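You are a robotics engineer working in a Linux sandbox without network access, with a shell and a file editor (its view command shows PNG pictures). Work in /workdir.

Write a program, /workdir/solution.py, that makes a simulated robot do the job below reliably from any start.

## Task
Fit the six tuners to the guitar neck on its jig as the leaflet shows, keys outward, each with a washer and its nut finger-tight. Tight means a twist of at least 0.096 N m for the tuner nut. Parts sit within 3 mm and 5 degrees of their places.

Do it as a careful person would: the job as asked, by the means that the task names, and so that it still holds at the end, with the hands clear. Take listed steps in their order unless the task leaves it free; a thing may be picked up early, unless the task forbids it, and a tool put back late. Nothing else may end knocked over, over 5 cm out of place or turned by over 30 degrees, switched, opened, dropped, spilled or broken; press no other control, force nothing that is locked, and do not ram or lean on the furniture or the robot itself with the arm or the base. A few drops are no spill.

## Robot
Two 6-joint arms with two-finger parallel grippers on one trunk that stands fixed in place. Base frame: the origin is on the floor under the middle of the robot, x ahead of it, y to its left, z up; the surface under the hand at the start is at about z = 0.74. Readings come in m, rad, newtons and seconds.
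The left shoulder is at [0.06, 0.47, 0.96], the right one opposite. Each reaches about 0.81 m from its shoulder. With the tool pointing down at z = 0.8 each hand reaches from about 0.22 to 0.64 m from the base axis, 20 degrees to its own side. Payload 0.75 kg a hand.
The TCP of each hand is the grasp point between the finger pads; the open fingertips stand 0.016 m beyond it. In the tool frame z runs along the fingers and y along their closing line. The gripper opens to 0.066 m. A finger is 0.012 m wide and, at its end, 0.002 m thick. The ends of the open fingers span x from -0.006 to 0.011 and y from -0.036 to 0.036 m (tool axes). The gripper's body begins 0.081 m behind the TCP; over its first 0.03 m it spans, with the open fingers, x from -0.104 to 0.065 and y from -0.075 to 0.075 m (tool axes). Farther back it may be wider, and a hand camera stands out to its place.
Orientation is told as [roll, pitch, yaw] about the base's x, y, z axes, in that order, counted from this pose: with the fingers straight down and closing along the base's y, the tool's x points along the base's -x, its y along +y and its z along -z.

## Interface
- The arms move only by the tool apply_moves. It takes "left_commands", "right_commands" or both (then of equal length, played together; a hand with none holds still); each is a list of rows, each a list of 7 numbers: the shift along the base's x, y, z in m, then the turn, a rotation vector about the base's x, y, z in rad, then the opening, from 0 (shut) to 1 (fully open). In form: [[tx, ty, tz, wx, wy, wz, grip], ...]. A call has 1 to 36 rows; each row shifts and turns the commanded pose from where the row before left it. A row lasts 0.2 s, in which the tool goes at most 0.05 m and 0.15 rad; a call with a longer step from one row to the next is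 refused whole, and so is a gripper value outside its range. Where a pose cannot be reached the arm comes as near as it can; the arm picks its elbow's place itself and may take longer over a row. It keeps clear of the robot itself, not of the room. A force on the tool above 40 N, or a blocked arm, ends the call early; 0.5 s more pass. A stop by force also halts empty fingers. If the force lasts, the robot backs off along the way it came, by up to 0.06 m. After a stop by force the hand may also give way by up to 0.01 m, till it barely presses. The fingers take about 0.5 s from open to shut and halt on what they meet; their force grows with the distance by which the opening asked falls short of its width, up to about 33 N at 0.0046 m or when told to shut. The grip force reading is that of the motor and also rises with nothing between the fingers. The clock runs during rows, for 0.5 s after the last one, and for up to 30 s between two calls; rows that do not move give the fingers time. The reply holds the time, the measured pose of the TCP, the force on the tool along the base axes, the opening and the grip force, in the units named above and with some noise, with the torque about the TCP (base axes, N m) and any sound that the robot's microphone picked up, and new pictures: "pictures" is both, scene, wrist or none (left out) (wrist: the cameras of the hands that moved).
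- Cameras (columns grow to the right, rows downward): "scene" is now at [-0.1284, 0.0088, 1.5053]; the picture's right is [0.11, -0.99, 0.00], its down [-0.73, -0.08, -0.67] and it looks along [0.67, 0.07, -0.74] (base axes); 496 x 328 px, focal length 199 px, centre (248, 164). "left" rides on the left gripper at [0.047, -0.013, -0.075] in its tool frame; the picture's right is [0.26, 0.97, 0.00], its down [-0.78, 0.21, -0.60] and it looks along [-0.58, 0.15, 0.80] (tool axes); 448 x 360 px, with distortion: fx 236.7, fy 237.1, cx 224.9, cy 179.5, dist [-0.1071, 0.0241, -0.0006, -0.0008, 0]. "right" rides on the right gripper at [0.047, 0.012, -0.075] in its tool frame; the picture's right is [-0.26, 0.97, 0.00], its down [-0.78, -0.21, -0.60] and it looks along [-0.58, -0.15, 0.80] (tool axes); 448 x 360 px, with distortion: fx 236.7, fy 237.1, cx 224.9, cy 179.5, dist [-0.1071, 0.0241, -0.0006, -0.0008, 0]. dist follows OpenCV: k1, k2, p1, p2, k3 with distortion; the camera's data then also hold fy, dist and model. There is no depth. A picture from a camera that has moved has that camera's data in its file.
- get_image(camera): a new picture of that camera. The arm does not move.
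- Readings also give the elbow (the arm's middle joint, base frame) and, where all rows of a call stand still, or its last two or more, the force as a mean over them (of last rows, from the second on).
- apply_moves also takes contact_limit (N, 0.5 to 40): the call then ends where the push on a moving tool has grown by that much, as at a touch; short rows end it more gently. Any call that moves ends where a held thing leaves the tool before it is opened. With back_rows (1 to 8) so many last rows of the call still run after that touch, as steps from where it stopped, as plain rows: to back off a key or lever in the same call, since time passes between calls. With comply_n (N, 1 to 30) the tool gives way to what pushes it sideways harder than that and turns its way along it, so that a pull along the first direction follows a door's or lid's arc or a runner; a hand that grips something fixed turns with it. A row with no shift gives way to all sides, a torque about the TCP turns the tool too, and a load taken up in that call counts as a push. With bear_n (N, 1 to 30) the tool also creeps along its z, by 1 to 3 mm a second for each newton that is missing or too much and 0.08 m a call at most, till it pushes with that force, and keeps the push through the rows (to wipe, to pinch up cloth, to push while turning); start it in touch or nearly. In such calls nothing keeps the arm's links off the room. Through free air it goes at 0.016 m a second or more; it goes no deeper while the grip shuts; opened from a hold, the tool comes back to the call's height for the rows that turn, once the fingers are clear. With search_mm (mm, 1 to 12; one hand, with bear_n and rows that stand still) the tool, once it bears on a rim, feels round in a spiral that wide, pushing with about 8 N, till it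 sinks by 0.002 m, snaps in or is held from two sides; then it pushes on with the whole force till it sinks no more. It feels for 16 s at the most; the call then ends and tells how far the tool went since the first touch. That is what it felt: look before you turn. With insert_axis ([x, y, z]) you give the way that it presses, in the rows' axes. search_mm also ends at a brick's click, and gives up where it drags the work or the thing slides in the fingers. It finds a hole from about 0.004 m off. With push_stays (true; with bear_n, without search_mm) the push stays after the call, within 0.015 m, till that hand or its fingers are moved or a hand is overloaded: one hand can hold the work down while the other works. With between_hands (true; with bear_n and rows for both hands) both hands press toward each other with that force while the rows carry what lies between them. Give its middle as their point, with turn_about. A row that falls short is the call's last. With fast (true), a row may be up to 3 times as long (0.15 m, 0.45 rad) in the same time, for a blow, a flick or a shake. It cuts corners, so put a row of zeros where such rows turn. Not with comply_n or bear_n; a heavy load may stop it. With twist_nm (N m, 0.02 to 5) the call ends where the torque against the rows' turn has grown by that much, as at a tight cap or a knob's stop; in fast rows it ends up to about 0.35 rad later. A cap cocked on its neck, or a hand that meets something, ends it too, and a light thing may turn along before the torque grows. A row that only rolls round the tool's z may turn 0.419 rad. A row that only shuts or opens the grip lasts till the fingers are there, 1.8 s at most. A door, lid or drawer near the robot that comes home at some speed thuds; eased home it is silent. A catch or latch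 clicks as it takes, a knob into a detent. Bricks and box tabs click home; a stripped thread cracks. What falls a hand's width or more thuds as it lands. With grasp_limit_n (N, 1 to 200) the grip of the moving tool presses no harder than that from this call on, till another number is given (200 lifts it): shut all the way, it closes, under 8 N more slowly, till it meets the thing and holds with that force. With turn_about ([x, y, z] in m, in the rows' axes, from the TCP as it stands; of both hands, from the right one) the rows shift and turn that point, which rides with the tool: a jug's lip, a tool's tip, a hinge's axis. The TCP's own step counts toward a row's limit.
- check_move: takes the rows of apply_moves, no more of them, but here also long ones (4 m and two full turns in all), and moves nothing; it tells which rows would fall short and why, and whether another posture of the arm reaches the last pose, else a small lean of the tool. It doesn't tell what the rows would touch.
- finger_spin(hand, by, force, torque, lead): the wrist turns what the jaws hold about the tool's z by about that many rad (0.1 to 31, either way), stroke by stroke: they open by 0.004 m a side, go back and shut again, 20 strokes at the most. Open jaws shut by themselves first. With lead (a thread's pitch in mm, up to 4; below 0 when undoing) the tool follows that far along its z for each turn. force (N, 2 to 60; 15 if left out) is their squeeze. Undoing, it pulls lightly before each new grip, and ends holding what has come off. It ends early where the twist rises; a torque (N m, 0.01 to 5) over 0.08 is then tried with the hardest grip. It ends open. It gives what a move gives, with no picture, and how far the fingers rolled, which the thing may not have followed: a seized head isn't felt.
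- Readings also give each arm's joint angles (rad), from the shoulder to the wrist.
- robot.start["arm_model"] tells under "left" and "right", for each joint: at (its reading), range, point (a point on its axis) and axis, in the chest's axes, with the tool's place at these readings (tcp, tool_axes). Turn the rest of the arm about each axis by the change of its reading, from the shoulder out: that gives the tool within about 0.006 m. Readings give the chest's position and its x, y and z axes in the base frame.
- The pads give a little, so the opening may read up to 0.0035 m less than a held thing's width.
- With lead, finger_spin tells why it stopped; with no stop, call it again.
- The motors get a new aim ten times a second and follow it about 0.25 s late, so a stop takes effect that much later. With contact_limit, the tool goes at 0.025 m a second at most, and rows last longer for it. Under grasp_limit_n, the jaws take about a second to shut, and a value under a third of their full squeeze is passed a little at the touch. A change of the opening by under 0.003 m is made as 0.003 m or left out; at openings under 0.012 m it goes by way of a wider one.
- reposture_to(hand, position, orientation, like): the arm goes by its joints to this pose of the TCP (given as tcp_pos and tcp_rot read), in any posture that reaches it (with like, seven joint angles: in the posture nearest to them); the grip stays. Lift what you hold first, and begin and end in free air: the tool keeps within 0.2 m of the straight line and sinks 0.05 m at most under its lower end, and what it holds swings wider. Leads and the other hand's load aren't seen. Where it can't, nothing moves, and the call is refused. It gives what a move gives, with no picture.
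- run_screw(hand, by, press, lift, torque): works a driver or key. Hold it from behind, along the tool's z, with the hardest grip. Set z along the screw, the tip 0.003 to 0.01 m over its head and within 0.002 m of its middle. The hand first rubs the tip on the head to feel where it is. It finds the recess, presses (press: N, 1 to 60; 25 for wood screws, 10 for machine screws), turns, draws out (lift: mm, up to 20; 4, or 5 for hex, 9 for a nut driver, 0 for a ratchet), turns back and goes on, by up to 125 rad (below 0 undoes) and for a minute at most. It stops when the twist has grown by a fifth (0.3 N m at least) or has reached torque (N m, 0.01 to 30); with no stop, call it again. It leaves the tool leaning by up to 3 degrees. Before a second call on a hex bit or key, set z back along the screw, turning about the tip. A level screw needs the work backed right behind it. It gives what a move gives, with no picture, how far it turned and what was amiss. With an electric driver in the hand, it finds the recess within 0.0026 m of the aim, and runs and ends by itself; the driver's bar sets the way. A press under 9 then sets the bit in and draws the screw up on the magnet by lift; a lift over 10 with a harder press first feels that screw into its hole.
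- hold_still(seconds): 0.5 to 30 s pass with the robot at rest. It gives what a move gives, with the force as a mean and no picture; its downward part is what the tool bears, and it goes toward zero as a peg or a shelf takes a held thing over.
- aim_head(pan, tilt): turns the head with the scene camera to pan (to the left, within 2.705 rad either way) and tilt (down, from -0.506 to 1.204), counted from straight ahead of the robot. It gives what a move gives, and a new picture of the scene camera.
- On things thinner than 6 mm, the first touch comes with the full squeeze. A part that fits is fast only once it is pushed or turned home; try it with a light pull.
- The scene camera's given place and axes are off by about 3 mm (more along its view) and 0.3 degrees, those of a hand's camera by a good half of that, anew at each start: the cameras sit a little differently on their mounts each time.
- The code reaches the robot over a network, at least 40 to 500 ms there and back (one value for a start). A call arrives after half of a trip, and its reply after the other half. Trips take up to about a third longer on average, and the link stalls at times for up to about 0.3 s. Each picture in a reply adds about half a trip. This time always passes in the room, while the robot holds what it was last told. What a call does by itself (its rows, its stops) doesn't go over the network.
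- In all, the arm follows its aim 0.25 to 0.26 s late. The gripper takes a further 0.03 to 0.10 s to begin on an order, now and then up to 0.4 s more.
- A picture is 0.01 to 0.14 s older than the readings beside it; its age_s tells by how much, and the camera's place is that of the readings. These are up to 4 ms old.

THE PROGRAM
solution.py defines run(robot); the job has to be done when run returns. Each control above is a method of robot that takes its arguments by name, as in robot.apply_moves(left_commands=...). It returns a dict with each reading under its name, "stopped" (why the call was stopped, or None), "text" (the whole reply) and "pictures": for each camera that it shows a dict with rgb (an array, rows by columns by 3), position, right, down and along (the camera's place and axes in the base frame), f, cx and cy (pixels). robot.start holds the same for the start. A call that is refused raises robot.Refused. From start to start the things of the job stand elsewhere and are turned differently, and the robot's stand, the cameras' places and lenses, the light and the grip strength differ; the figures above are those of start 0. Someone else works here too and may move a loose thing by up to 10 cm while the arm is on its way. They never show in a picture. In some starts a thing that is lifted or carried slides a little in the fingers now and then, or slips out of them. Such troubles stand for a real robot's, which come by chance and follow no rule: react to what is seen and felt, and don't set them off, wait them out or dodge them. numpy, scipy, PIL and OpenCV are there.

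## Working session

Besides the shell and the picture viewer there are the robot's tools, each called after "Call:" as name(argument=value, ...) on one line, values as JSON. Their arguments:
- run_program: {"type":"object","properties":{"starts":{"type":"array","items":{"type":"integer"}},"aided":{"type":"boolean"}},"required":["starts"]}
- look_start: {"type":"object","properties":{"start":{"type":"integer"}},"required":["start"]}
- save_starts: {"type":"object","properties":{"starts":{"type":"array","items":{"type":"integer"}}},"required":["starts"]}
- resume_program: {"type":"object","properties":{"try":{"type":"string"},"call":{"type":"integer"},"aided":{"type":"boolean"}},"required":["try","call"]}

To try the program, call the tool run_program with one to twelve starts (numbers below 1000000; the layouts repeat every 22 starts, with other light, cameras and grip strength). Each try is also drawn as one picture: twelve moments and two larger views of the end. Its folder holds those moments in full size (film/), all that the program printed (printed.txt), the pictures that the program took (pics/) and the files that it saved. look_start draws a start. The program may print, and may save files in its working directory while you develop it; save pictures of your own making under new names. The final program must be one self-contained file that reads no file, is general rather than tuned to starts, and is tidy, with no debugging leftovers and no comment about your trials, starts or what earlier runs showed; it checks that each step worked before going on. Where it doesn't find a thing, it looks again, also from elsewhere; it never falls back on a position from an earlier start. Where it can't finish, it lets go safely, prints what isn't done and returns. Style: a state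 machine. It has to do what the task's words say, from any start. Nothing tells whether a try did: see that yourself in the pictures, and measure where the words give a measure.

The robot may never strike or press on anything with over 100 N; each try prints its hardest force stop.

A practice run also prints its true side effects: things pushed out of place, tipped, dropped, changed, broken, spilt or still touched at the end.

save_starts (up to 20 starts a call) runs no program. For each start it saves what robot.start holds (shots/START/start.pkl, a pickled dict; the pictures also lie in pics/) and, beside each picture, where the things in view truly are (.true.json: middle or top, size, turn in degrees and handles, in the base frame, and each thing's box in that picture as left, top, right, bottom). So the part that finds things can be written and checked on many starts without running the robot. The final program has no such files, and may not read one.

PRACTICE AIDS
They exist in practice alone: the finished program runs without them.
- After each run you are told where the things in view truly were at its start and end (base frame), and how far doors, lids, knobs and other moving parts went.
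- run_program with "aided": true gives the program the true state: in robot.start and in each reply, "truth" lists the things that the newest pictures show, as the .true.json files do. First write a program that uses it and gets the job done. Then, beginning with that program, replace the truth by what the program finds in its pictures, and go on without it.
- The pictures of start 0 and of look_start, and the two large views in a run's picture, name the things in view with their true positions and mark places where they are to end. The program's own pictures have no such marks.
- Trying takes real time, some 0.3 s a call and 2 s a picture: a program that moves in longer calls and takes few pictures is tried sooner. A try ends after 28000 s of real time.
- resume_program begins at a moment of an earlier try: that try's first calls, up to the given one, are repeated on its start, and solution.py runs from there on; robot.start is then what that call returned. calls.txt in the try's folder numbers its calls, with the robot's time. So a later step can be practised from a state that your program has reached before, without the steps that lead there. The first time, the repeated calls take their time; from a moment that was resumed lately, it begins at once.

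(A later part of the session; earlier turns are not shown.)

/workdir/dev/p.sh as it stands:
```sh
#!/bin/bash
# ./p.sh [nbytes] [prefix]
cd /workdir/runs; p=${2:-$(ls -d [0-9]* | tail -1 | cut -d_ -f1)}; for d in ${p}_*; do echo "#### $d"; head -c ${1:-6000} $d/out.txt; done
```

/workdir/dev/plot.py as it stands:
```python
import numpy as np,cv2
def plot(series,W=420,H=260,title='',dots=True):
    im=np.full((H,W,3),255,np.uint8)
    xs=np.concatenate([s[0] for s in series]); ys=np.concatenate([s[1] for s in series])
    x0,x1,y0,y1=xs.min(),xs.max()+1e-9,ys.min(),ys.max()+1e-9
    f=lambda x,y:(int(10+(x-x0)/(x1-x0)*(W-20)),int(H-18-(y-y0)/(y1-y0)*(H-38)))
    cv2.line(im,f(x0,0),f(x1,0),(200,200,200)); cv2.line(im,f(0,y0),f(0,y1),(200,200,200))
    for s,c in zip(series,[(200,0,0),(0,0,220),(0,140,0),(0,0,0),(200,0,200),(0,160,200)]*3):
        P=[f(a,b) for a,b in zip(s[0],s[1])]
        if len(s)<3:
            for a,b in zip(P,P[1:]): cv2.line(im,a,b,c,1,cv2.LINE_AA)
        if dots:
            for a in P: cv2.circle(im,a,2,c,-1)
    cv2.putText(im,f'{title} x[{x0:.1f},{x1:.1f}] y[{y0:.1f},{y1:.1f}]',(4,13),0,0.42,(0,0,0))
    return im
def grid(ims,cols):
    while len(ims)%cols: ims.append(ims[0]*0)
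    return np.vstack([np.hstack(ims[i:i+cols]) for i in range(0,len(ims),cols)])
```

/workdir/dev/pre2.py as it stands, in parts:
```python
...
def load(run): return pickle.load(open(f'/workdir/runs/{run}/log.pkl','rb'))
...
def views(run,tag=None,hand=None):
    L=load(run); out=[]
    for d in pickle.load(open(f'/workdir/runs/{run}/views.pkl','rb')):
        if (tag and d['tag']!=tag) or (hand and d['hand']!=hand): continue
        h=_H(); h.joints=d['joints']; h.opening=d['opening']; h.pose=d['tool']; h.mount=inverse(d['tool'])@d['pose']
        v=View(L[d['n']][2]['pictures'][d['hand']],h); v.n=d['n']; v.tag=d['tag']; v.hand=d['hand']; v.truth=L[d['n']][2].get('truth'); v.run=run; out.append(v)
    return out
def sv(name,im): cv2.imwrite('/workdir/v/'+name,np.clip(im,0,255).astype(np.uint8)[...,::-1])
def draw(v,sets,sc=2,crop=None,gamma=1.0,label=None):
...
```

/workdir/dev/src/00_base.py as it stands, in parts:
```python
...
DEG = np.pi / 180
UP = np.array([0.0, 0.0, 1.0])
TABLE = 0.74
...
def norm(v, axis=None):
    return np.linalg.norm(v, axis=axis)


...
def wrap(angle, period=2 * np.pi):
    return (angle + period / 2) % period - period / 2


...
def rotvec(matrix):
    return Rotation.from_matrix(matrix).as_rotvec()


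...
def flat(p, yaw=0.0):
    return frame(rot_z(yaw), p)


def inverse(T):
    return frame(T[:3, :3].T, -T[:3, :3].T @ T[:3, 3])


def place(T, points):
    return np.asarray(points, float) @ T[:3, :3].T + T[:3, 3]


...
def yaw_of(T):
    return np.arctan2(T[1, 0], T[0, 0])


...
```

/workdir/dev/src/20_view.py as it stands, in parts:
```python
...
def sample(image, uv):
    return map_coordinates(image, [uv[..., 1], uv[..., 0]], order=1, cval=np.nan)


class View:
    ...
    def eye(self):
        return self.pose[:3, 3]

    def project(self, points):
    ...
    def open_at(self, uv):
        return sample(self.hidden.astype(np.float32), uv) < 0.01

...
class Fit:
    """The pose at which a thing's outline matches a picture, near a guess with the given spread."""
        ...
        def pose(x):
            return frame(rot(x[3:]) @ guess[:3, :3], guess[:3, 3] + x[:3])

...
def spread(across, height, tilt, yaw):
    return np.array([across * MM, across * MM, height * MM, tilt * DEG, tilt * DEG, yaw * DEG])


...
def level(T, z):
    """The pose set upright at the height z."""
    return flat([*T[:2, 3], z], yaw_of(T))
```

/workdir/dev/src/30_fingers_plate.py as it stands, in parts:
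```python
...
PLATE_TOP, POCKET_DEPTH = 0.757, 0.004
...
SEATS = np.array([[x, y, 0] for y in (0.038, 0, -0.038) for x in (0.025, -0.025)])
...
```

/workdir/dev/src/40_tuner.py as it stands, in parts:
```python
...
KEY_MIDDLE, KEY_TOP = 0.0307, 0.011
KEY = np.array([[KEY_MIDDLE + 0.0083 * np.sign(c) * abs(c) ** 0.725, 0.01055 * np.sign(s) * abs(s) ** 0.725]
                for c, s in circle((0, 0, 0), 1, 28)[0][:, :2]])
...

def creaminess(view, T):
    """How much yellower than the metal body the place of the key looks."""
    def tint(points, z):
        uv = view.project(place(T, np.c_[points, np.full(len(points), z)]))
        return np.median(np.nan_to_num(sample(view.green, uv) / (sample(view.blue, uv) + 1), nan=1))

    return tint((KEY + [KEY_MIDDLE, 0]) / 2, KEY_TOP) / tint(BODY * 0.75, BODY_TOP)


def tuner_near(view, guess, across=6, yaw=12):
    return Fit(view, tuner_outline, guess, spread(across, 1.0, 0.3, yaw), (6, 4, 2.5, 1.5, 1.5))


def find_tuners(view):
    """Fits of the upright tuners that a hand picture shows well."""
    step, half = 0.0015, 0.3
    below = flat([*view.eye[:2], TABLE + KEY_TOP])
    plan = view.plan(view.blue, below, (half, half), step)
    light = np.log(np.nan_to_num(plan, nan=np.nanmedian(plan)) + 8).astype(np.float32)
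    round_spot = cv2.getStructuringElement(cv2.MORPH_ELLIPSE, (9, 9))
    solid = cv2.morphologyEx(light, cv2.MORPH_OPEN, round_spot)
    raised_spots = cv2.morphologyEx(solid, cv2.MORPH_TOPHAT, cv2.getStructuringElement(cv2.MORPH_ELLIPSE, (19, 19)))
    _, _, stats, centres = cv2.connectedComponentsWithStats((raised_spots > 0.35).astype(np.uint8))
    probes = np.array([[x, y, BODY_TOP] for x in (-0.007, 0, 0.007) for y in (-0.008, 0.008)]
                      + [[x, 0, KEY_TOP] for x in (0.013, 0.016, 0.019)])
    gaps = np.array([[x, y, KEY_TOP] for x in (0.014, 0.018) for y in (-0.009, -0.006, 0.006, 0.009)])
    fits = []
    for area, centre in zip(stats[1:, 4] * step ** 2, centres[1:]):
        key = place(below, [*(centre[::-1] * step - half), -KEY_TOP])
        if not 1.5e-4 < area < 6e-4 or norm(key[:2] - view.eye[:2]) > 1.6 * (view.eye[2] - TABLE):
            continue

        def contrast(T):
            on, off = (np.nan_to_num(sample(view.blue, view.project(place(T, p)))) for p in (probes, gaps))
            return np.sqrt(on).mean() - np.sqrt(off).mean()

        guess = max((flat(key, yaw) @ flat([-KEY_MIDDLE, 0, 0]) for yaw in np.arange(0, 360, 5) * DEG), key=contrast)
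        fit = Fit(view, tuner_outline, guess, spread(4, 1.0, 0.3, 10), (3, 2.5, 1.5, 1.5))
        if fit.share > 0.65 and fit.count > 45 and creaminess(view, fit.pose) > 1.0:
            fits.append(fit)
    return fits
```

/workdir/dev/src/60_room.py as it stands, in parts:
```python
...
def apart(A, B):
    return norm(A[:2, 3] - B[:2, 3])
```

Call:
run_program(starts=[0,2,6,8,11,13,15,18,19], aided=true)

```text
start 0: the program ran to its end; ended at 8 s after 3 calls; force stops 0; side effects: none; picture: runs/022_start0/film.png
truly, at the start (base frame, m): guitar neck middle [0.379, 0.163, 0.754], turned -88.0 degrees; tuner middle [0.489, -0.468, 0.762], turned -85.0 degrees; tuner middle [0.569, -0.462, 0.762], turned 33.0 degrees; fibre washer middle [0.616, -0.27, 0.761], turned -91.0 degrees; tuner middle [0.502, -0.208, 0.762], turned -17.0 degrees; fibre washer middle [0.65, -0.271, 0.761], turned -91.0 degrees; tuner middle [0.483, -0.285, 0.762], turned 69.0 degrees; fibre washer middle [0.581, -0.303, 0.761], turned -91.0 degrees; tuner middle [0.4, -0.276, 0.762], turned 143.0 degrees; fibre washer middle [0.615, -0.304, 0.761], turned -91.0 degrees; tuner middle [0.72, -0.256, 0.762], turned 58.0 degrees; fibre washer middle [0.649, -0.305, 0.761], turned -91.0 degrees; tuner nut middle [0.58, -0.337, 0.763], turned -91.0 degrees; tuner nut middle [0.614, -0.338, 0.763], turned -91.0 degrees; tuner nut middle [0.648, -0.339, 0.763], turned -91.0 degrees; tuner nut middle [0.579, -0.371, 0.763], turned -91.0 degrees
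truly, at the end (base frame, m): guitar neck middle [0.379, 0.163, 0.754], turned -88.0 degrees; tuner middle [0.489, -0.468, 0.762], turned -85.0 degrees; tuner middle [0.569, -0.462, 0.762], turned 33.0 degrees; tuner middle [0.502, -0.208, 0.762], turned -17.0 degrees; tuner middle [0.483, -0.285, 0.762], turned 69.0 degrees; tuner middle [0.4, -0.276, 0.762], turned 143.0 degrees; tuner middle [0.72, -0.256, 0.762], turned 58.0 degrees; tuner nut middle [0.613, -0.372, 0.763], turned -91.0 degrees; tuner nut middle [0.647, -0.373, 0.763], turned -91.0 degrees; peg board middle [0.614, -0.321, 0.752], turned -91.0 degrees

start 2: the program ran to its end; ended at 107 s after 50 calls; force stops 0; side effects: none; picture: runs/022_start2/film.png
truly, at the start (base frame, m): guitar neck middle [0.283, 0.322, 0.754], turned -92.0 degrees; tuner middle [0.403, -0.177, 0.762], turned 25.0 degrees; fibre washer middle [0.486, -0.033, 0.761], turned -91.0 degrees; tuner middle [0.564, -0.24, 0.762], turned -36.0 degrees; tuner middle [0.282, -0.197, 0.762], turned -92.0 degrees; tuner middle [0.386, -0.044, 0.762], turned -172.0 degrees; fibre washer middle [0.485, -0.067, 0.761], turned -91.0 degrees; tuner middle [0.301, -0.072, 0.762], turned -109.0 degrees; tuner middle [0.681, -0.141, 0.762], turned 30.0 degrees; tuner nut middle [0.485, -0.101, 0.763], turned -91.0 degrees; tuner nut middle [0.519, -0.135, 0.763], turned -91.0 degrees; tuner leaflet middle [0.648, 0.236, 0.873], turned -79.0 degrees
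truly, at the end (base frame, m): guitar neck middle [0.283, 0.322, 0.754], turned -92.0 degrees; tuner middle [0.403, -0.177, 0.762], turned 25.0 degrees; tuner middle [0.564, -0.24, 0.762], turned -36.0 degrees; tuner middle [0.282, -0.197, 0.762], turned -92.0 degrees; fibre washer middle [0.554, -0.033, 0.761], turned -91.0 degrees; tuner middle [0.386, -0.044, 0.762], turned -172.0 degrees; tuner middle [0.301, -0.072, 0.762], turned -109.0 degrees; tuner middle [0.681, -0.141, 0.762], turned 30.0 degrees; tuner leaflet middle [0.648, 0.236, 0.873], turned -79.0 degrees; peg board middle [0.519, -0.084, 0.752], turned -91.0 degrees

start 6: the program ran to its end; ended at 113 s after 50 calls; force stops 0; side effects: none; picture: runs/022_start6/film.png
truly, at the start (base frame, m): guitar neck middle [0.235, 0.383, 0.754], turned -90.0 degrees; fibre washer middle [0.455, -0.08, 0.761], turned -88.0 degrees; tuner middle [0.277, 0.006, 0.762], turned -173.0 degrees; fibre washer middle [0.489, -0.079, 0.761], turned -88.0 degrees; tuner middle [0.23, -0.174, 0.762], turned -79.0 degrees; fibre washer middle [0.523, -0.078, 0.761], turned -88.0 degrees; tuner middle [0.216, -0.278, 0.762], turned -74.0 degrees; fibre washer middle [0.456, -0.114, 0.761], turned -88.0 degrees; tuner middle [0.227, -0.095, 0.762], turned -86.0 degrees; fibre washer middle [0.49, -0.113, 0.761], turned -88.0 degrees; tuner middle [0.603, -0.084, 0.762], turned -3.0 degrees; fibre washer middle [0.524, -0.112, 0.761], turned -88.0 degrees; tuner nut middle [0.457, -0.148, 0.763], turned -88.0 degrees; tuner nut middle [0.491, -0.147, 0.763], turned -88.0 degrees; tuner nut middle [0.525, -0.145, 0.763], turned -88.0 degrees; tuner nut middle [0.459, -0.182, 0.763],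 turned -88.0 degrees
truly, at the end (base frame, m): guitar neck middle [0.235, 0.383, 0.754], turned -90.0 degrees; tuner middle [0.277, 0.006, 0.762], turned -173.0 degrees; fibre washer middle [0.489, -0.079, 0.761], turned -88.0 degrees; tuner middle [0.23, -0.174, 0.762], turned -79.0 degrees; tuner middle [0.216, -0.278, 0.762], turned -74.0 degrees; tuner middle [0.227, -0.095, 0.762], turned -86.0 degrees; fibre washer middle [0.49, -0.113, 0.761], turned -88.0 degrees; tuner middle [0.603, -0.084, 0.762], turned -3.0 degrees; tuner leaflet middle [0.611, 0.325, 0.873], turned -74.0 degrees; peg board middle [0.491, -0.13, 0.752], turned -88.0 degrees

start 8: the program ran to its end; ended at 118 s after 50 calls; force stops 0; side effects: none; picture: runs/022_start8/film.png
truly, at the start (base frame, m): guitar neck middle [0.299, 0.324, 0.754], turned -96.0 degrees; tuner middle [0.348, -0.123, 0.762], turned 106.0 degrees; fibre washer middle [0.465, -0.078, 0.761], turned -103.0 degrees; tuner middle [0.584, -0.285, 0.762], turned 88.0 degrees; fibre washer middle [0.498, -0.086, 0.761], turned -103.0 degrees; tuner middle [0.695, -0.068, 0.762], turned 129.0 degrees; fibre washer middle [0.531, -0.093, 0.761], turned -103.0 degrees; tuner middle [0.695, -0.192, 0.762], turned -46.0 degrees; fibre washer middle [0.457, -0.111, 0.761], turned -103.0 degrees; tuner middle [0.498, -0.271, 0.762], turned 42.0 degrees; fibre washer middle [0.49, -0.119, 0.761], turned -103.0 degrees; tuner middle [0.572, -0.009, 0.762], turned 30.0 degrees; fibre washer middle [0.523, -0.127, 0.761], turned -103.0 degrees; tuner nut middle [0.449, -0.144, 0.763], turned -103.0 degrees; tuner nut middle [0.482, -0.152, 0.763], turned -103.0 degrees; tuner nut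 middle [0.515, -0.16, 0.763], turned -103.0 degrees
truly, at the end (base frame, m): guitar neck middle [0.299, 0.324, 0.754], turned -96.0 degrees; tuner middle [0.348, -0.123, 0.762], turned 106.0 degrees; tuner middle [0.584, -0.285, 0.762], turned 88.0 degrees; fibre washer middle [0.498, -0.086, 0.761], turned -103.0 degrees; tuner middle [0.695, -0.068, 0.762], turned 129.0 degrees; tuner middle [0.695, -0.192, 0.762], turned -46.0 degrees; tuner middle [0.498, -0.271, 0.762], turned 42.0 degrees; fibre washer middle [0.49, -0.119, 0.761], turned -103.0 degrees; tuner middle [0.572, -0.009, 0.762], turned 30.0 degrees; tuner leaflet middle [0.648, 0.255, 0.873], turned -87.0 degrees; peg board middle [0.486, -0.135, 0.752], turned -103.0 degrees

start 11: the program ran to its end; ended at 108 s after 49 calls; force stops 0; side effects: none; picture: runs/022_start11/film.png
truly, at the start (base frame, m): guitar neck middle [0.245, 0.094, 0.754], turned -98.0 degrees; tuner middle [0.335, -0.425, 0.762], turned 178.0 degrees; fibre washer middle [0.429, -0.201, 0.761], turned -90.0 degrees; tuner middle [0.551, -0.128, 0.762], turned -134.0 degrees; fibre washer middle [0.463, -0.201, 0.761], turned -90.0 degrees; tuner middle [0.363, -0.215, 0.762], turned 15.0 degrees; fibre washer middle [0.497, -0.201, 0.761], turned -90.0 degrees; tuner middle [0.673, -0.192, 0.762], turned -118.0 degrees; fibre washer middle [0.429, -0.235, 0.761], turned -90.0 degrees; tuner middle [0.565, -0.288, 0.762], turned 39.0 degrees; fibre washer middle [0.463, -0.235, 0.761], turned -90.0 degrees; tuner middle [0.322, -0.356, 0.762], turned -79.0 degrees; fibre washer middle [0.497, -0.235, 0.761], turned -90.0 degrees; tuner nut middle [0.429, -0.269, 0.763], turned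 -90.0 degrees; tuner nut middle [0.463, -0.269, 0.763], turned -90.0 degrees; tuner nut middle [0.497, -0.269, 0.763], turned -90.0 degrees
truly, at the end (base frame, m): guitar neck middle [0.245, 0.094, 0.754], turned -98.0 degrees; tuner middle [0.335, -0.425, 0.762], turned 178.0 degrees; tuner middle [0.551, -0.128, 0.762], turned -134.0 degrees; tuner middle [0.363, -0.215, 0.762], turned 15.0 degrees; tuner middle [0.673, -0.192, 0.762], turned -118.0 degrees; tuner middle [0.565, -0.288, 0.762], turned 39.0 degrees; tuner middle [0.322, -0.356, 0.762], turned -79.0 degrees; tuner leaflet middle [0.684, 0.149, 0.873], turned -84.0 degrees; peg board middle [0.463, -0.252, 0.752], turned -90.0 degrees

start 13: the program ran to its end; ended at 116 s after 50 calls; force stops 0; side effects: none; picture: runs/022_start13/film.png
truly, at the start (base frame, m): guitar neck middle [0.374, 0.273, 0.754], turned -89.0 degrees; tuner middle [0.448, -0.324, 0.762], turned 145.0 degrees; fibre washer middle [0.543, -0.132, 0.761], turned -106.0 degrees; tuner middle [0.356, -0.085, 0.762], turned 128.0 degrees; fibre washer middle [0.576, -0.141, 0.761], turned -106.0 degrees; tuner middle [0.381, -0.15, 0.762], turned 68.0 degrees; fibre washer middle [0.609, -0.151, 0.761], turned -106.0 degrees; tuner middle [0.45, 0.142, 0.762], turned 178.0 degrees; fibre washer middle [0.534, -0.165, 0.761], turned -106.0 degrees; tuner middle [0.627, 0.165, 0.762], turned -152.0 degrees; fibre washer middle [0.566, -0.174, 0.761], turned -106.0 degrees; tuner middle [0.653, -0.324, 0.762], turned -23.0 degrees; fibre washer middle [0.599, -0.184, 0.761], turned -106.0 degrees; tuner nut middle [0.524, -0.197, 0.763], turned -106.0 degrees; tuner nut middle [0.557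, -0.207, 0.763], turned -106.0 degrees; tuner nut middle [0.59, -0.216, 0.763], turned -106.0 degrees
truly, at the end (base frame, m): guitar neck middle [0.374, 0.273, 0.754], turned -89.0 degrees; tuner middle [0.448, -0.324, 0.762], turned 145.0 degrees; tuner middle [0.356, -0.085, 0.762], turned 128.0 degrees; tuner middle [0.381, -0.15, 0.762], turned 68.0 degrees; tuner middle [0.45, 0.142, 0.762], turned 178.0 degrees; tuner middle [0.627, 0.165, 0.762], turned -152.0 degrees; tuner middle [0.653, -0.324, 0.762], turned -23.0 degrees; fibre washer middle [0.599, -0.184, 0.761], turned -106.0 degrees; tuner nut middle [0.59, -0.216, 0.763], turned -106.0 degrees; tuner nut middle [0.58, -0.249, 0.763], turned -106.0 degrees; tuner leaflet middle [0.829, 0.068, 0.873], turned -78.0 degrees; peg board middle [0.562, -0.19, 0.752], turned -106.0 degrees

start 15: the program ran to its end; ended at 112 s after 50 calls; force stops 0; side effects: none; picture: runs/022_start15/film.png
truly, at the start (base frame, m): guitar neck middle [0.36, 0.385, 0.754], turned -99.0 degrees; tuner middle [0.425, -0.136, 0.762], turned -111.0 degrees; fibre washer middle [0.529, -0.101, 0.761], turned -90.0 degrees; tuner middle [0.427, -0.206, 0.762], turned -158.0 degrees; fibre washer middle [0.563, -0.101, 0.761], turned -90.0 degrees; tuner middle [0.279, -0.049, 0.762], turned 142.0 degrees; fibre washer middle [0.597, -0.101, 0.761], turned -90.0 degrees; tuner middle [0.574, -0.027, 0.762], turned -25.0 degrees; fibre washer middle [0.529, -0.135, 0.761], turned -90.0 degrees; tuner middle [0.347, -0.166, 0.762], turned 58.0 degrees; fibre washer middle [0.563, -0.135, 0.761], turned -90.0 degrees; tuner middle [0.682, -0.239, 0.762], turned 74.0 degrees; fibre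 washer middle [0.597, -0.135, 0.761], turned -90.0 degrees; tuner nut middle [0.529, -0.169, 0.763], turned -90.0 degrees; tuner nut middle [0.563, -0.169, 0.763], turned -90.0 degrees; tuner nut middle [0.597, -0.169, 0.763], turned -90.0 degrees
truly, at the end (base frame, m): guitar neck middle [0.36, 0.385, 0.754], turned -99.0 degrees; tuner middle [0.425, -0.136, 0.762], turned -111.0 degrees; tuner middle [0.427, -0.206, 0.762], turned -158.0 degrees; tuner middle [0.279, -0.049, 0.762], turned 142.0 degrees; tuner middle [0.574, -0.027, 0.762], turned -25.0 degrees; tuner middle [0.347, -0.166, 0.762], turned 58.0 degrees; tuner middle [0.682, -0.239, 0.762], turned 74.0 degrees; tuner nut middle [0.563, -0.203, 0.763], turned -90.0 degrees; tuner nut middle [0.597, -0.203, 0.763], turned -90.0 degrees; tuner leaflet middle [0.769, 0.263, 0.873], turned -93.0 degrees; peg board middle [0.563, -0.152, 0.752], turned -90.0 degrees

start 18: the program ran to its end; ended at 126 s after 49 calls; force stops 0; side effects: none; picture: runs/022_start18/film.png
truly, at the start (base frame, m): guitar neck middle [0.266, 0.121, 0.754], turned -93.0 degrees; tuner middle [0.667, -0.165, 0.762], turned -77.0 degrees; fibre washer middle [0.43, -0.188, 0.761], turned -90.0 degrees; fibre washer middle [0.464, -0.188, 0.761], turned -90.0 degrees; tuner middle [0.212, -0.3, 0.762], turned -76.0 degrees; fibre washer middle [0.498, -0.189, 0.761], turned -90.0 degrees; tuner middle [0.277, -0.389, 0.762], turned -75.0 degrees; fibre washer middle [0.43, -0.222, 0.761], turned -90.0 degrees; tuner middle [0.292, -0.321, 0.762], turned -63.0 degrees; fibre washer middle [0.464, -0.222, 0.761], turned -90.0 degrees; tuner middle [0.32, -0.245, 0.762], turned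 -123.0 degrees; fibre washer middle [0.498, -0.223, 0.761], turned -90.0 degrees; tuner nut middle [0.43, -0.256, 0.763], turned -90.0 degrees; tuner nut middle [0.464, -0.256, 0.763], turned -90.0 degrees; tuner nut middle [0.498, -0.257, 0.763], turned -90.0 degrees; tuner nut middle [0.429, -0.29, 0.763], turned -90.0 degrees
truly, at the end (base frame, m): guitar neck middle [0.266, 0.121, 0.754], turned -93.0 degrees; tuner middle [0.667, -0.165, 0.762], turned -77.0 degrees; tuner middle [0.212, -0.3, 0.762], turned -76.0 degrees; tuner middle [0.277, -0.389, 0.762], turned -75.0 degrees; fibre washer middle [0.43, -0.222, 0.761], turned -90.0 degrees; tuner middle [0.292, -0.321, 0.762], turned -63.0 degrees; tuner middle [0.32, -0.245, 0.762], turned -123.0 degrees; tuner leaflet middle [0.588, 0.125, 0.873], turned -83.0 degrees; peg board middle [0.464, -0.239, 0.752], turned -90.0 degrees

start 19: the program ran to its end; ended at 118 s after 49 calls; force stops 0; side effects: none; picture: runs/022_start19/film.png
truly, at the start (base frame, m): guitar neck middle [0.294, 0.297, 0.754], turned -89.0 degrees; tuner middle [0.331, -0.305, 0.762], turned -91.0 degrees; fibre washer middle [0.476, -0.144, 0.761], turned -98.0 degrees; tuner middle [0.34, -0.099, 0.762], turned -164.0 degrees; fibre washer middle [0.51, -0.149, 0.761], turned -98.0 degrees; tuner middle [0.248, -0.061, 0.762], turned -32.0 degrees; fibre washer middle [0.544, -0.153, 0.761], turned -98.0 degrees; tuner middle [0.403, -0.162, 0.762], turned -178.0 degrees; fibre washer middle [0.472, -0.178, 0.761], turned -98.0 degrees; tuner middle [0.676, -0.074, 0.762], turned -87.0 degrees; fibre washer middle [0.506, -0.182, 0.761], turned -98.0 degrees; tuner middle [0.3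, -0.214, 0.762], turned -119.0 degrees; fibre washer middle [0.539, -0.187, 0.761], turned -98.0 degrees; tuner nut middle [0.468, -0.212, 0.763], turned -98.0 degrees; tuner nut middle [0.501, -0.216, 0.763], turned -98.0 degrees; tuner nut middle [0.535, -0.22, 0.763], turned -98.0 degrees
truly, at the end (base frame, m): guitar neck middle [0.294, 0.297, 0.754], turned -89.0 degrees; tuner middle [0.331, -0.305, 0.762], turned -91.0 degrees; tuner middle [0.34, -0.099, 0.762], turned -164.0 degrees; tuner middle [0.248, -0.061, 0.762], turned -32.0 degrees; tuner middle [0.403, -0.162, 0.762], turned -178.0 degrees; tuner middle [0.3, -0.214, 0.762], turned -119.0 degrees; tuner leaflet middle [0.669, 0.173, 0.873], turned -87.0 degrees; peg board middle [0.503, -0.199, 0.752], turned -98.0 degrees
```

```bash
/workdir/dev/p.sh 1500 | grep -v '^==' | tr '\n' ' ' | sed 's/####/\n/g' | sed -E 's/([0-9]\.[0-9]{2})[0-9]+/\1/g'
```

```text
 022_start0 scores 0.76 0.93 0.88 0.72 Traceback (most recent call last):   File "solution.py", line 1027, in run     f(job,name)     ~^^^^^^^^^^   File "solution.py", line 1040, in run     drive(job,name)     ~~~~~^^^^^^^^^^   File "solution.py", line 1035, in drive     TAG[0]=state.__name__; checkpoint(job,state.__name__); print('== %s [%d]'%(state.__name__,job.robot.n)); state=state()                                                                                                                    ~~~~~^^   File "solution.py", line 913, in calibrate_arms     chosen = [max(poses, key=lambda T: hand.joints_for(T)[5])]               ~~~^^^^^^^^^^^^^^^^^^^^^^^^^^^^^^^^^^^^^^^^^^^^ ValueError: max() iterable argument is empty 
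 022_start11 scores 0.83 0.92 0.54 0.77 left 6 fingers 1.0 right 6 fingers 1.0 plate [398.99 -31.3  757.  ] -0.17 0.72 board 1.0 [ 471.03 -248.65  754.54] -90.19 neck 0.98 [ 220.5  -130.85  755.35] -8.00 (0.3, -0.36) 4 (0.31, -0.13) 4 (0.5, -0.42) 5 (0.5, -0.22) 5 (0.66, -0.25) 6 (0.61, -0.03) 6 (0.42, 0.05) 6 (0.58, 0.15) 6 [(343.0, -438.0, 87), (370.0, -197.0, -75), (343.0, -349.0, -169), (561.0, -273.0, -50), (693.0, -193.0, 151), (567.0, -135.0, 136)] 
 022_start13 scores 0.76 0.92 0.90 0.74 left 6 fingers 0.98 right 6 fingers 1.0 plate [546.32  17.51 757.  ] 0.10 0.77 board 1.0 [ 563.6  -189.67  752.01] -105.99 neck 0.8 [382.05  45.04 754.6 ] 1.54 (0.3, -0.36) 3 (0.31, -0.13) 3 (0.5, -0.42) 3 (0.5, -0.22) 4 (0.66, -0.25) 5 (0.61, -0.03) 5 (0.42, 0.05) 5 (0.58, 0.15) 6 [(370.0, -145.0, -21), (442.0, -334.0, 56), (660.0, -310.0, -112), (348.0, -91.0, 39), (452.0, 130.0, 88), (637.0, 155.0, 119)] 
 022_start15 scores 0.77 0.95 0.92 0.80 left 6 fingers 1.0 right 6 fingers 0.98 plate [493.06  64.2  757.  ] -0.06 0.71 board 1.0 [ 561.01 -154.92  752.47] -90.02 neck 1.0 [325.2  157.36 755.09] -8.60 (0.3, -0.36) 0 (0.31, -0.13) 1 (0.5, -0.42) 1 (0.5, -0.22) 1 (0.66, -0.25) 1 (0.61, -0.03) 2 (0.42, 0.05) 2 (0.58, 0.15) 2 [(437.0, -141.0, 159), (581.0, -17.0, -115)] 
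 022_start18 scores 0.79 0.93 0.88 0.75 left 6 fingers 0.98 right 6 fingers 0.92 plate [394.03 -38.28 757.  ] -0.09 0.82 board 1.0 [ 463.31 -244.36  752.38] -90.52 neck 0.9 [ 255.77 -111.75  754.36] -2.57 (0.3, -0.36) 4 (0.31, -0.13) 4 (0.5, -0.42) 4 (0.5, -0.22) 4 (0.66, -0.25) 5 (0.61, -0.03) 5 (0.42, 0.05) 5 (0.58, 0.15) 5 [(213.0, -261.0, 88), (291.0, -391.0, -165), (304.0, -321.0, -153), (331.0, -258.0, 146), (681.0, -171.0, -168)] 
 022_start19 scores 0.77 0.92 0.89 0.72 left 6 fingers 0.94 right 6 fingers 0.98 plate [440.78  16.67 757.  ] -0.42 0.75 board 1.0 [ 499.84 -198.41  752.47] -97.92 neck 0.98 [294.92  68.11 755.02] 0.33 (0.3, -0.36) 2 (0.31, -0.13) 4 (0.5, -0.42) 4 (0.5, -0.22) 4 (0.66, -0.25) 5 (0.61, -0.03) 5 (0.42, 0.05) 5 (0.58, 0.15) 5 [(309.0, -219.0, 151), (341.0, -304.0, 180), (401.0, -175.0, 93), (688.0, -74.0, -178), (340.0, -111.0, 107)] 
 022_start2 scores 0.71 0.91 0.90 0.74 left 6 fingers 0.96 right 6 fingers 0.85 plate [439.32 114.68 757.  ] 0.28 0.69 board 1.0 [515.19 -86.54 750.44] -90.23 neck 1.0 [272.5   91.48 755.61] -1.34 (0.3, -0.36) 3 (0.31, -0.13) 3 (0.5, -0.42) 3 (0.5, -0.22) 3 (0.66, -0.25) 4 (0.61, -0.03) 4 (0.42, 0.05) 5 (0.58, 0.15) 5 [(290.0, -202.0, 180), (394.0, -167.0, -64), (568.0, -230.0, -126), (669.0, -134.0, -61), (386.0, -59.0, 99)] 
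 022_start6 scores 0.79 0.93 0.75 0.78 left 6 fingers 0.98 right 6 fingers 0.94 plate [390.35 116.05 757.  ] 0.23 0.66 board 1.0 [ 488.11 -130.07  749.99] -87.80 neck 1.0 [230.19 153.01 755.61] -0.14 (0.3, -0.36) 3 (0.31, -0.13) 4 (0.5, -0.42) 4 (0.5, -0.22) 4 (0.66, -0.25) 4 (0.61, -0.03) 4 (0.42, 0.05) 4 (0.58, 0.15) 4 [(600.0, -70.0, -94), (241.0, -174.0, -167), (240.0, -94.0, -175), (202.0, -11.0, -52)] 
 022_start8 scores 0.83 0.90 0.89 0.79 left 6 fingers 0.98 right 6 fingers 0.98 plate [442.87  65.39 757.  ] 0.23 0.65 board 1.0 [ 486.62 -135.62  752.42] -103.00 neck 1.0 [274.28  94.03 754.81] -6.09 (0.3, -0.36) 2 (0.31, -0.13) 3 (0.5, -0.42) 5 (0.5, -0.22) 5 (0.66, -0.25) 5 (0.61, -0.03) 5 (0.42, 0.05) 5 (0.58, 0.15) 5 [(489.0, -260.0, -48), (570.0, -285.0, -2), (706.0, -182.0, -136), (564.0, 4.0, -60), (334.0, -128.0, 17)] 
```

```bash
cd /workdir/dev; cat > d9.py <<'EOF'
from pre2 import *
def tuner_truth(t):
    a=(t['yaw']-90)*DEG; return flat([t['centre'][0]-0.0145*np.cos(a),t['centre'][1]-0.0145*np.sin(a),TABLE],a)
def all_truth(run):
    out=[]
    for e in load(run):
        for t in e[2].get('truth') or []:
            if t['name']=='tuner' and not any(u['centre']==t['centre'] for u in out): out.append(t)
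    return [tuner_truth(t) for t in out]
if __name__=='__main__':
  ims=[]; hit=miss=false=0
  for s in (2,6,8,11,13,15,18,19):
    run=f'022_start{s}'; TT=all_truth(run); got=set()
    for v in views(run,'survey'):
        F=find_tuners(v)
        for f in F:
            d=[apart(f.pose,T)+abs(wrap(yaw_of(f.pose)-yaw_of(T)))*0.05 for T in TT]
            if min(d)>0.025: false+=1; print('false',s,v.n,f.pose[:2,3]*1e3,f.share,f.count)
            else: got.add(int(np.argmin(d)))
        for k,T in enumerate(TT):
            P=place(T,[[0,0,0.01],[0.035,0,0.01],[0.015,0.02,0.01],[0.015,-0.02,0.01]]); u=v.project(P)
            if v.open_at(u).all() and norm(T[:2,3]-v.eye[:2])<0.17:
                if any(apart(f.pose,T)<0.02 for f in F): hit+=1
                else: miss+=1; ims.append(draw(v,[],2,(P.mean(0),40),label=f'{s}/{v.n}'))
    print(s,len(TT),'found',len(got))
  print(hit,miss,false)
  if ims: sv('t.png',grid(ims[:40],10))
EOF
python3 d9.py
```

```text
2 6 found 5
6 6 found 4
8 6 found 5
11 6 found 6
13 6 found 6
15 6 found 2
18 6 found 5
19 6 found 5
44 16 0
```

View /workdir/v/t.png

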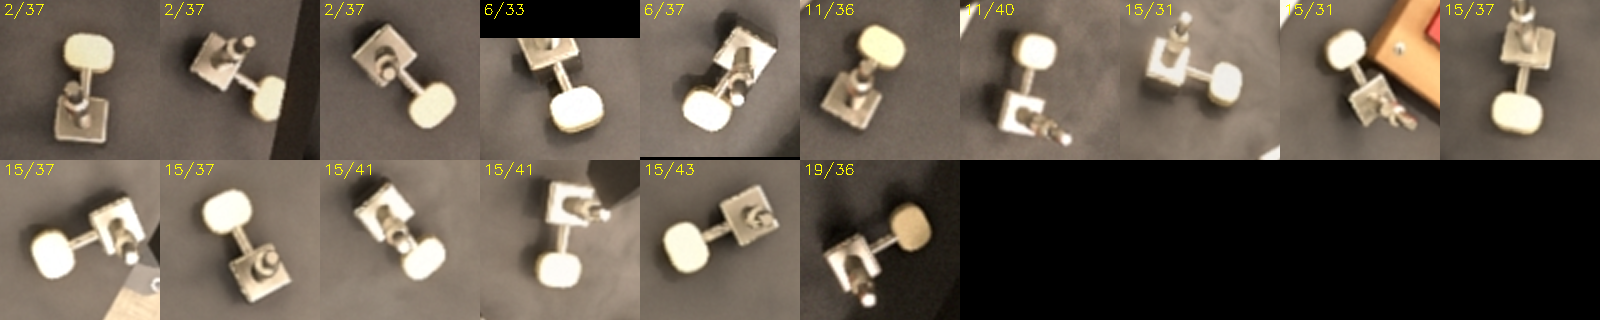

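```bash
cd /workdir/dev; cat > d10.py <<'EOF'
from d9 import *
import inspect,pre2
src=open('src/40_tuner.py').read(); src=src[src.index('def find_tuners'):].replace('if fit.share > 0.65 and fit.count > 45 and creaminess(view, fit.pose) > 1.0:','if True:').replace('find_tuners','raw')
exec(src)
def uniform(v,T):
    P=place(T,np.vstack([np.c_[(KEY-[KEY_MIDDLE,0])*k+[KEY_MIDDLE,0],np.full(len(KEY),KEY_TOP)] for k in (0.25,0.5,0.75)])); x=sample(v.green,v.project(P)); return np.nanpercentile(x,30)/np.nanpercentile(x,90)
G=[];B=[]
for s in (2,6,8,11,13,15,18,19):
    run=f'022_start{s}'; TT=all_truth(run)
    for v in views(run,'survey'):
        for f in raw(v):
            d=[apart(f.pose,T)+abs(wrap(yaw_of(f.pose)-yaw_of(T)))*0.05 for T in TT]
            row=(s,v.n,round(f.share,2),f.count,round(creaminess(v,f.pose),2),round(uniform(v,f.pose),2))
            (G if min(d)<0.022 else B).append(row)
print(len(G),'good, weak:',[g for g in G if g[2]<0.8 or g[3]<50 or g[4]<1.01 or g[5]<0.9])
print(len(B),'bad, strong:',[g for g in B if g[2]>0.55 and g[3]>30])
EOF
python3 d10.py 2>&1 | sed 's/np.float[0-9]*(\([^)]*\))/\1/g'
```

```text
94 good, weak: [(2, 33, 0.72, 39, 1.16, 0.98), (2, 37, 0.9, 85, 0.99, 0.99), (2, 37, 0.9, 85, 0.96, 0.98), (2, 41, 0.72, 58, 1.06, 0.98), (6, 33, 0.95, 70, 0.95, 1.0), (6, 35, 0.71, 55, 1.49, 0.97), (6, 37, 0.84, 66, 1.18, 0.65), (6, 37, 0.97, 83, 0.9, 1.0), (6, 43, 0.91, 75, 0.84, 1.0), (8, 31, 0.96, 43, 1.04, 0.99), (11, 30, 0.7, 57, 1.03, 1.0), (11, 36, 0.91, 83, 0.98, 0.99), (11, 40, 0.91, 71, 0.97, 1.0), (13, 31, 0.89, 48, 1.01, 0.98), (13, 33, 0.77, 65, 1.05, 0.98), (13, 41, 0.99, 75, 0.97, 0.99), (15, 31, 0.88, 53, 0.9, 0.99), (15, 31, 1.0, 79, 0.97, 0.99), (15, 31, 0.95, 77, 0.88, 0.99), (15, 37, 0.94, 77, 0.96, 1.0), (15, 37, 0.99, 86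, 0.87, 1.0), (15, 37, 0.96, 73, 1.0, 1.0), (15, 37, 0.86, 74, 0.9, 0.99), (15, 41, 0.99, 81, 0.95, 1.0), (15, 41, 0.94, 84, 0.96, 1.0), (15, 41, 1.0, 79, 0.97, 1.0), (15, 41, 0.92, 78, 0.88, 1.0), (15, 43, 0.97, 84, 0.91, 0.99), (18, 32, 0.67, 55, 1.18, 0.94), (18, 34, 0.74, 60, 1.2, 0.94), (19, 40, 0.92, 49, 1.14, 0.97)]
342 bad, strong: [(15, 45, 0.62, 31, 0.99, 0.88), (18, 38, 0.6, 43, 0.9, 0.63), (19, 32, 0.88, 45, 1.41, 0.97)]
```

```bash
cd /workdir/dev; python3 - <<'EOF'
t=open('src/40_tuner.py').read()
a=t.index('def creaminess('); b=t.index('def tuner_near(')
t=t[:a]+t[b:]
t=t.replace("if fit.share > 0.65 and fit.count > 45 and creaminess(view, fit.pose) > 1.0:","if fit.share > 0.66 and fit.count > 42:")
open('src/40_tuner.py','w').write(t)
EOF
python3 d9.py; cat > d11.py <<'EOF'
from pre2 import *
V=views('020_start7'); pl=flat([0.3947,-0.0402,PLATE_TOP],-0.4*DEG)
W=spread(3,3,6,8)
for i,v in enumerate(V):
    if v.tag=='find': T=min(find_tuners(v),key=lambda f:norm(f.pose[:2,3]-[0.3855,-0.389])).pose; T=level(T,TABLE); first=True
    if v.tag=='pick': T=level(Fit(v,tuner_outline,T,spread(3,0.3,0.1,5)).pose,TABLE)
    if v.tag=='held0':
        f=Fit(v,tuner_outline,T,spread(2,0.1,0.5,2),(4,2.5,1.5,1.5)); held=inverse(v.tool)@f.pose; w0=Fit(v,tuner_outline,f.pose,W); b=inverse(f.pose)@w0.pose; o='bias %s %s sh %.2f'%(b[:3,3]*1e3,rotvec(b[:3,:3]).round(3)*57,w0.share)
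    if v.tag=='held' and first:
        first=False; w=Fit(v,tuner_outline,v.tool@held,W); d=inverse(v.tool@held)@w.pose; o+=' | %s %s %.2f'%((d[:3,3]*1e3).round(1),(rotvec(d[:3,:3])*57).round(1),w.share)
    if v.tag=='let':
        k=np.argmin([apart(v.tool@held,pl@flat(s)) for s in SEATS]); S=pl@flat(SEATS[k]-UP*0.004,0 if SEATS[k,0]>0 else np.pi); w=Fit(v,tuner_outline,S,spread(2,3,10,5),(8,6,4,2.5,1.5,1.5)); d=inverse(S)@w.pose
        t=min([t for t in v.truth if t['name']=='tuner'],key=lambda t:norm(np.array(t['centre'][:2])-S[:2,3]))
        print(o,'| let',(d[:3,3]*1e3).round(1),(rotvec(d[:3,:3])*57).round(1),'%.2f'%w.share,t['tilt'])
EOF
python3 d11.py | sed 's/  */ /g'
```

```text
2 6 found 6
6 6 found 5
8 6 found 5
11 6 found 6
13 6 found 6
15 6 found 6
18 6 found 5
false 19 32 [ 327.8  -111.44] 0.8823529411764706 45
19 6 found 5
58 2 1
bias [-0.19 0.49 -0.74] [1.54 1.37 0.68] sh 0.85 | [-0. -0.3 -0.4] [-1.4 -0.4 0.4] 0.75 | let [-1.7 -1. 1.5] [-1.5 9.3 0.9] 0.71 11
bias [-0.05 0.07 0.5 ] [0.4 1.71 0.11] sh 0.90 | [-0.1 0. 0.6] [-0.7 1.2 0.3] 0.79 | let [-0.5 0.1 0.6] [-0.9 1.3 1. ] 0.85 0
bias [-0.28 0.99 1.08] [ 5.47 2.79 -0.68] sh 0.89 | [-0.3 -1.3 1. ] [-1.9 2.1 2.8] 0.84 | let [-0.7 -0.1 0.8] [2.6 3.3 0.8] 0.73 0
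bias [ 0.02 0.96 -0.52] [ 3.36 0.63 -0.17] sh 0.93 | [ 0.5 1.3 -2.6] [2.1 3.5 2.3] 0.93 | let [-0.7 0.3 -0.1] [ 3.6 0.6 -1.1] 0.70 0
bias [ 0.08 0.26 -0.13] [1.37 1.54 0.23] sh 0.93 | [ 0.3 -0.2 -0.7] [1.2 0.4 0.8] 0.93 | let [-0.6 0.1 0.3] [ 1.6 2.6 -0.7] 0.94 0
bias [-0.48 0.55 0.8 ] [3.36 2.79 0.11] sh 0.74 | [-0.7 0.1 0.3] [0.2 2.6 0.7] 0.71 | let [-1.3 0.5 1.6] [-0.2 2.9 -3.6] 0.76 9
bias [-0.21 -0.83 -0.08] [-3.53 1.43 0. ] sh 1.00 | [ 0.1 0.3 -1.4] [ 1.1 0.1 -1.4] 0.76 | let [ 0.5 -0.7 0.6] [-2. 2.1 0.3] 0.72 0
bias [-0.04 -0.13 -0. ] [-0.51 2.39 0.06] sh 0.97 | [-0.1 0.1 0.3] [ 0.1 4.9 -0.4] 0.82 | let [-0.3 0.2 0.8] [ 2.2 2.3 -0.2] 0.90 0
bias [-0.21 1.1 0.19] [ 3.42 1.6 -0.68] sh 0.68 | [-0.3 -0.7 0.4] [-1.2 0.7 1.3] 0.82 | let [-0.4 -1.4 -0.1] [-1.5 -0.3 0.1] 0.75 0
bias [-0.04 0.71 -0.1 ] [2.68 1.6 0.23] sh 0.84 | [-0. 0.8 -0.4] [ 2.8 0.9 -0.4] 0.84 | let [-1. 1.2 -0.6] [ 3.8 1. -0.8] 0.99 0
bias [ 0.03 0.25 -0.02] [1.43 1.6 0.29] sh 0.96 | [0. 0.1 0.3] [1.2 1.8 0.3] 0.94 | let [-1.1 -0. 0.3] [ 1.5 2.5 -0.1] 0.93 0
bias [-0.34 -1.66 0.58] [-7.01 2.56 1.08] sh 0.83 | [0.1 1.6 0.6] [ 2.1 -0.3 -1.8] 0.80 | let [0.5 0.3 0.9] [-2.8 1. 1.6] 0.77 0
bias [-0.18 -0.93 0.04] [-3.82 1.94 -0.06] sh 0.95 | [-0.2 -0.9 0. ] [-3.9 1.8 -0.1] 0.95 | let [-0. -1. -1.] [-2.2 0.6 0.8] 0.91 0
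bias [ 0.08 0.21 -0.23] [1.14 0.91 0.23] sh 0.96 | [-0. 0.2 0.4] [2. 1.9 0.3] 0.90 | let [-1.2 0.4 0.1] [1.4 2.2 0.4] 0.92 0
bias [-0.34 1.16 0.49] [ 4.73 2.51 -0.34] sh 0.73 | [-0.1 -1.1 0.4] [-2.1 -0.1 0.6] 0.75 | let [-0.5 -1. 0. ] [-1.9 0.7 1.3] 0.77 0
bias [-0.51 -0.11 0.2 ] [-0.34 2.39 0.57] sh 0.94 | [-0.8 0.5 0.1] [-0.2 3.3 -0.1] 0.90 | let [-1.6 -2. 2.7] [-6.1 10.5 -1.6] 0.98 15
bias [ 0.09 0.13 -0.05] [0.97 1.82 0.46] sh 0.87 | [ 0.1 0.1 -0.5] [-0.9 0.3 -0. ] 0.61 | let [-0.3 0.2 0.2] [1.9 1.4 0.1] 0.70 0
bias [-0.16 1.09 0.42] [ 4.39 1.31 -1.37] sh 0.74 | [-0.3 1. 0.6] [ 4.2 2.1 -1. ] 0.77 | let [-1.3 0.8 -0.1] [ 3.5 2. -0.8] 0.81 0
bias [-0.26 -0.87 0.16] [-3.76 2.17 -0.11] sh 0.97 | [-0.4 -1. -0. ] [-4.4 2.2 -0.3] 0.94 | let [-0.5 -0.6 -1. ] [-0.4 0.6 0.6] 0.81 0
bias [0. 0.08 0.26] [0.68 1.37 0.17] sh 0.93 | [-0.3 -0.1 1. ] [-0.9 0.9 0.3] 0.75 | let [-0.9 -1.2 0.3] [-2.5 0.9 0.5] 0.90 0
bias [-0.17 1.16 -0.1 ] [ 3.19 1.2 -0.57] sh 0.73 | [-0.1 0.2 -0. ] [0.6 0.6 0.1] 0.82 | let [-1.5 0.5 0.2] [4.5 2.8 0. ] 0.79 0
bias [-0.57 -0.07 0.1 ] [-0.4 2.56 0.57] sh 0.96 | [-0.8 0. -0. ] [0.6 3.9 1.1] 0.82 | let [-1.1 -0.5 0.9] [3.4 7. 0.9] 0.86 0
bias [-0.1 -0.06 0.35] [-0.06 0.63 0.11] sh 0.87 | [-0.4 -0.1 1.5] [1. 2.2 0.5] 0.85 | let [-1.1 0.5 0.8] [1.8 2.7 0.3] 0.94 0
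bias [-0.38 2.63 0.44] [ 8.38 2.79 -2.17] sh 0.86 | [-0.2 -0.7 0.3] [-1.4 0.3 0.8] 0.75 | let [-0.6 -1.2 -0.1] [-1.9 0. 0.4] 0.78 0
```

```bash
cd /workdir/dev; cat > d12.py <<'EOF'
from pre2 import *
V=views('020_start7'); ims=[]
G=np.array([0.003,0,0.008])
for tag in ('held0','hover','let'):
    for v in [v for v in V if v.tag==tag][0:6]:
        ims.append(draw(v,[],2,(place(v.tool,G)+[0,0,-0.003],70),label=tag))
sv('t.png',grid(ims,6))
EOF
python3 d12.py
```

```text
(no output)
```

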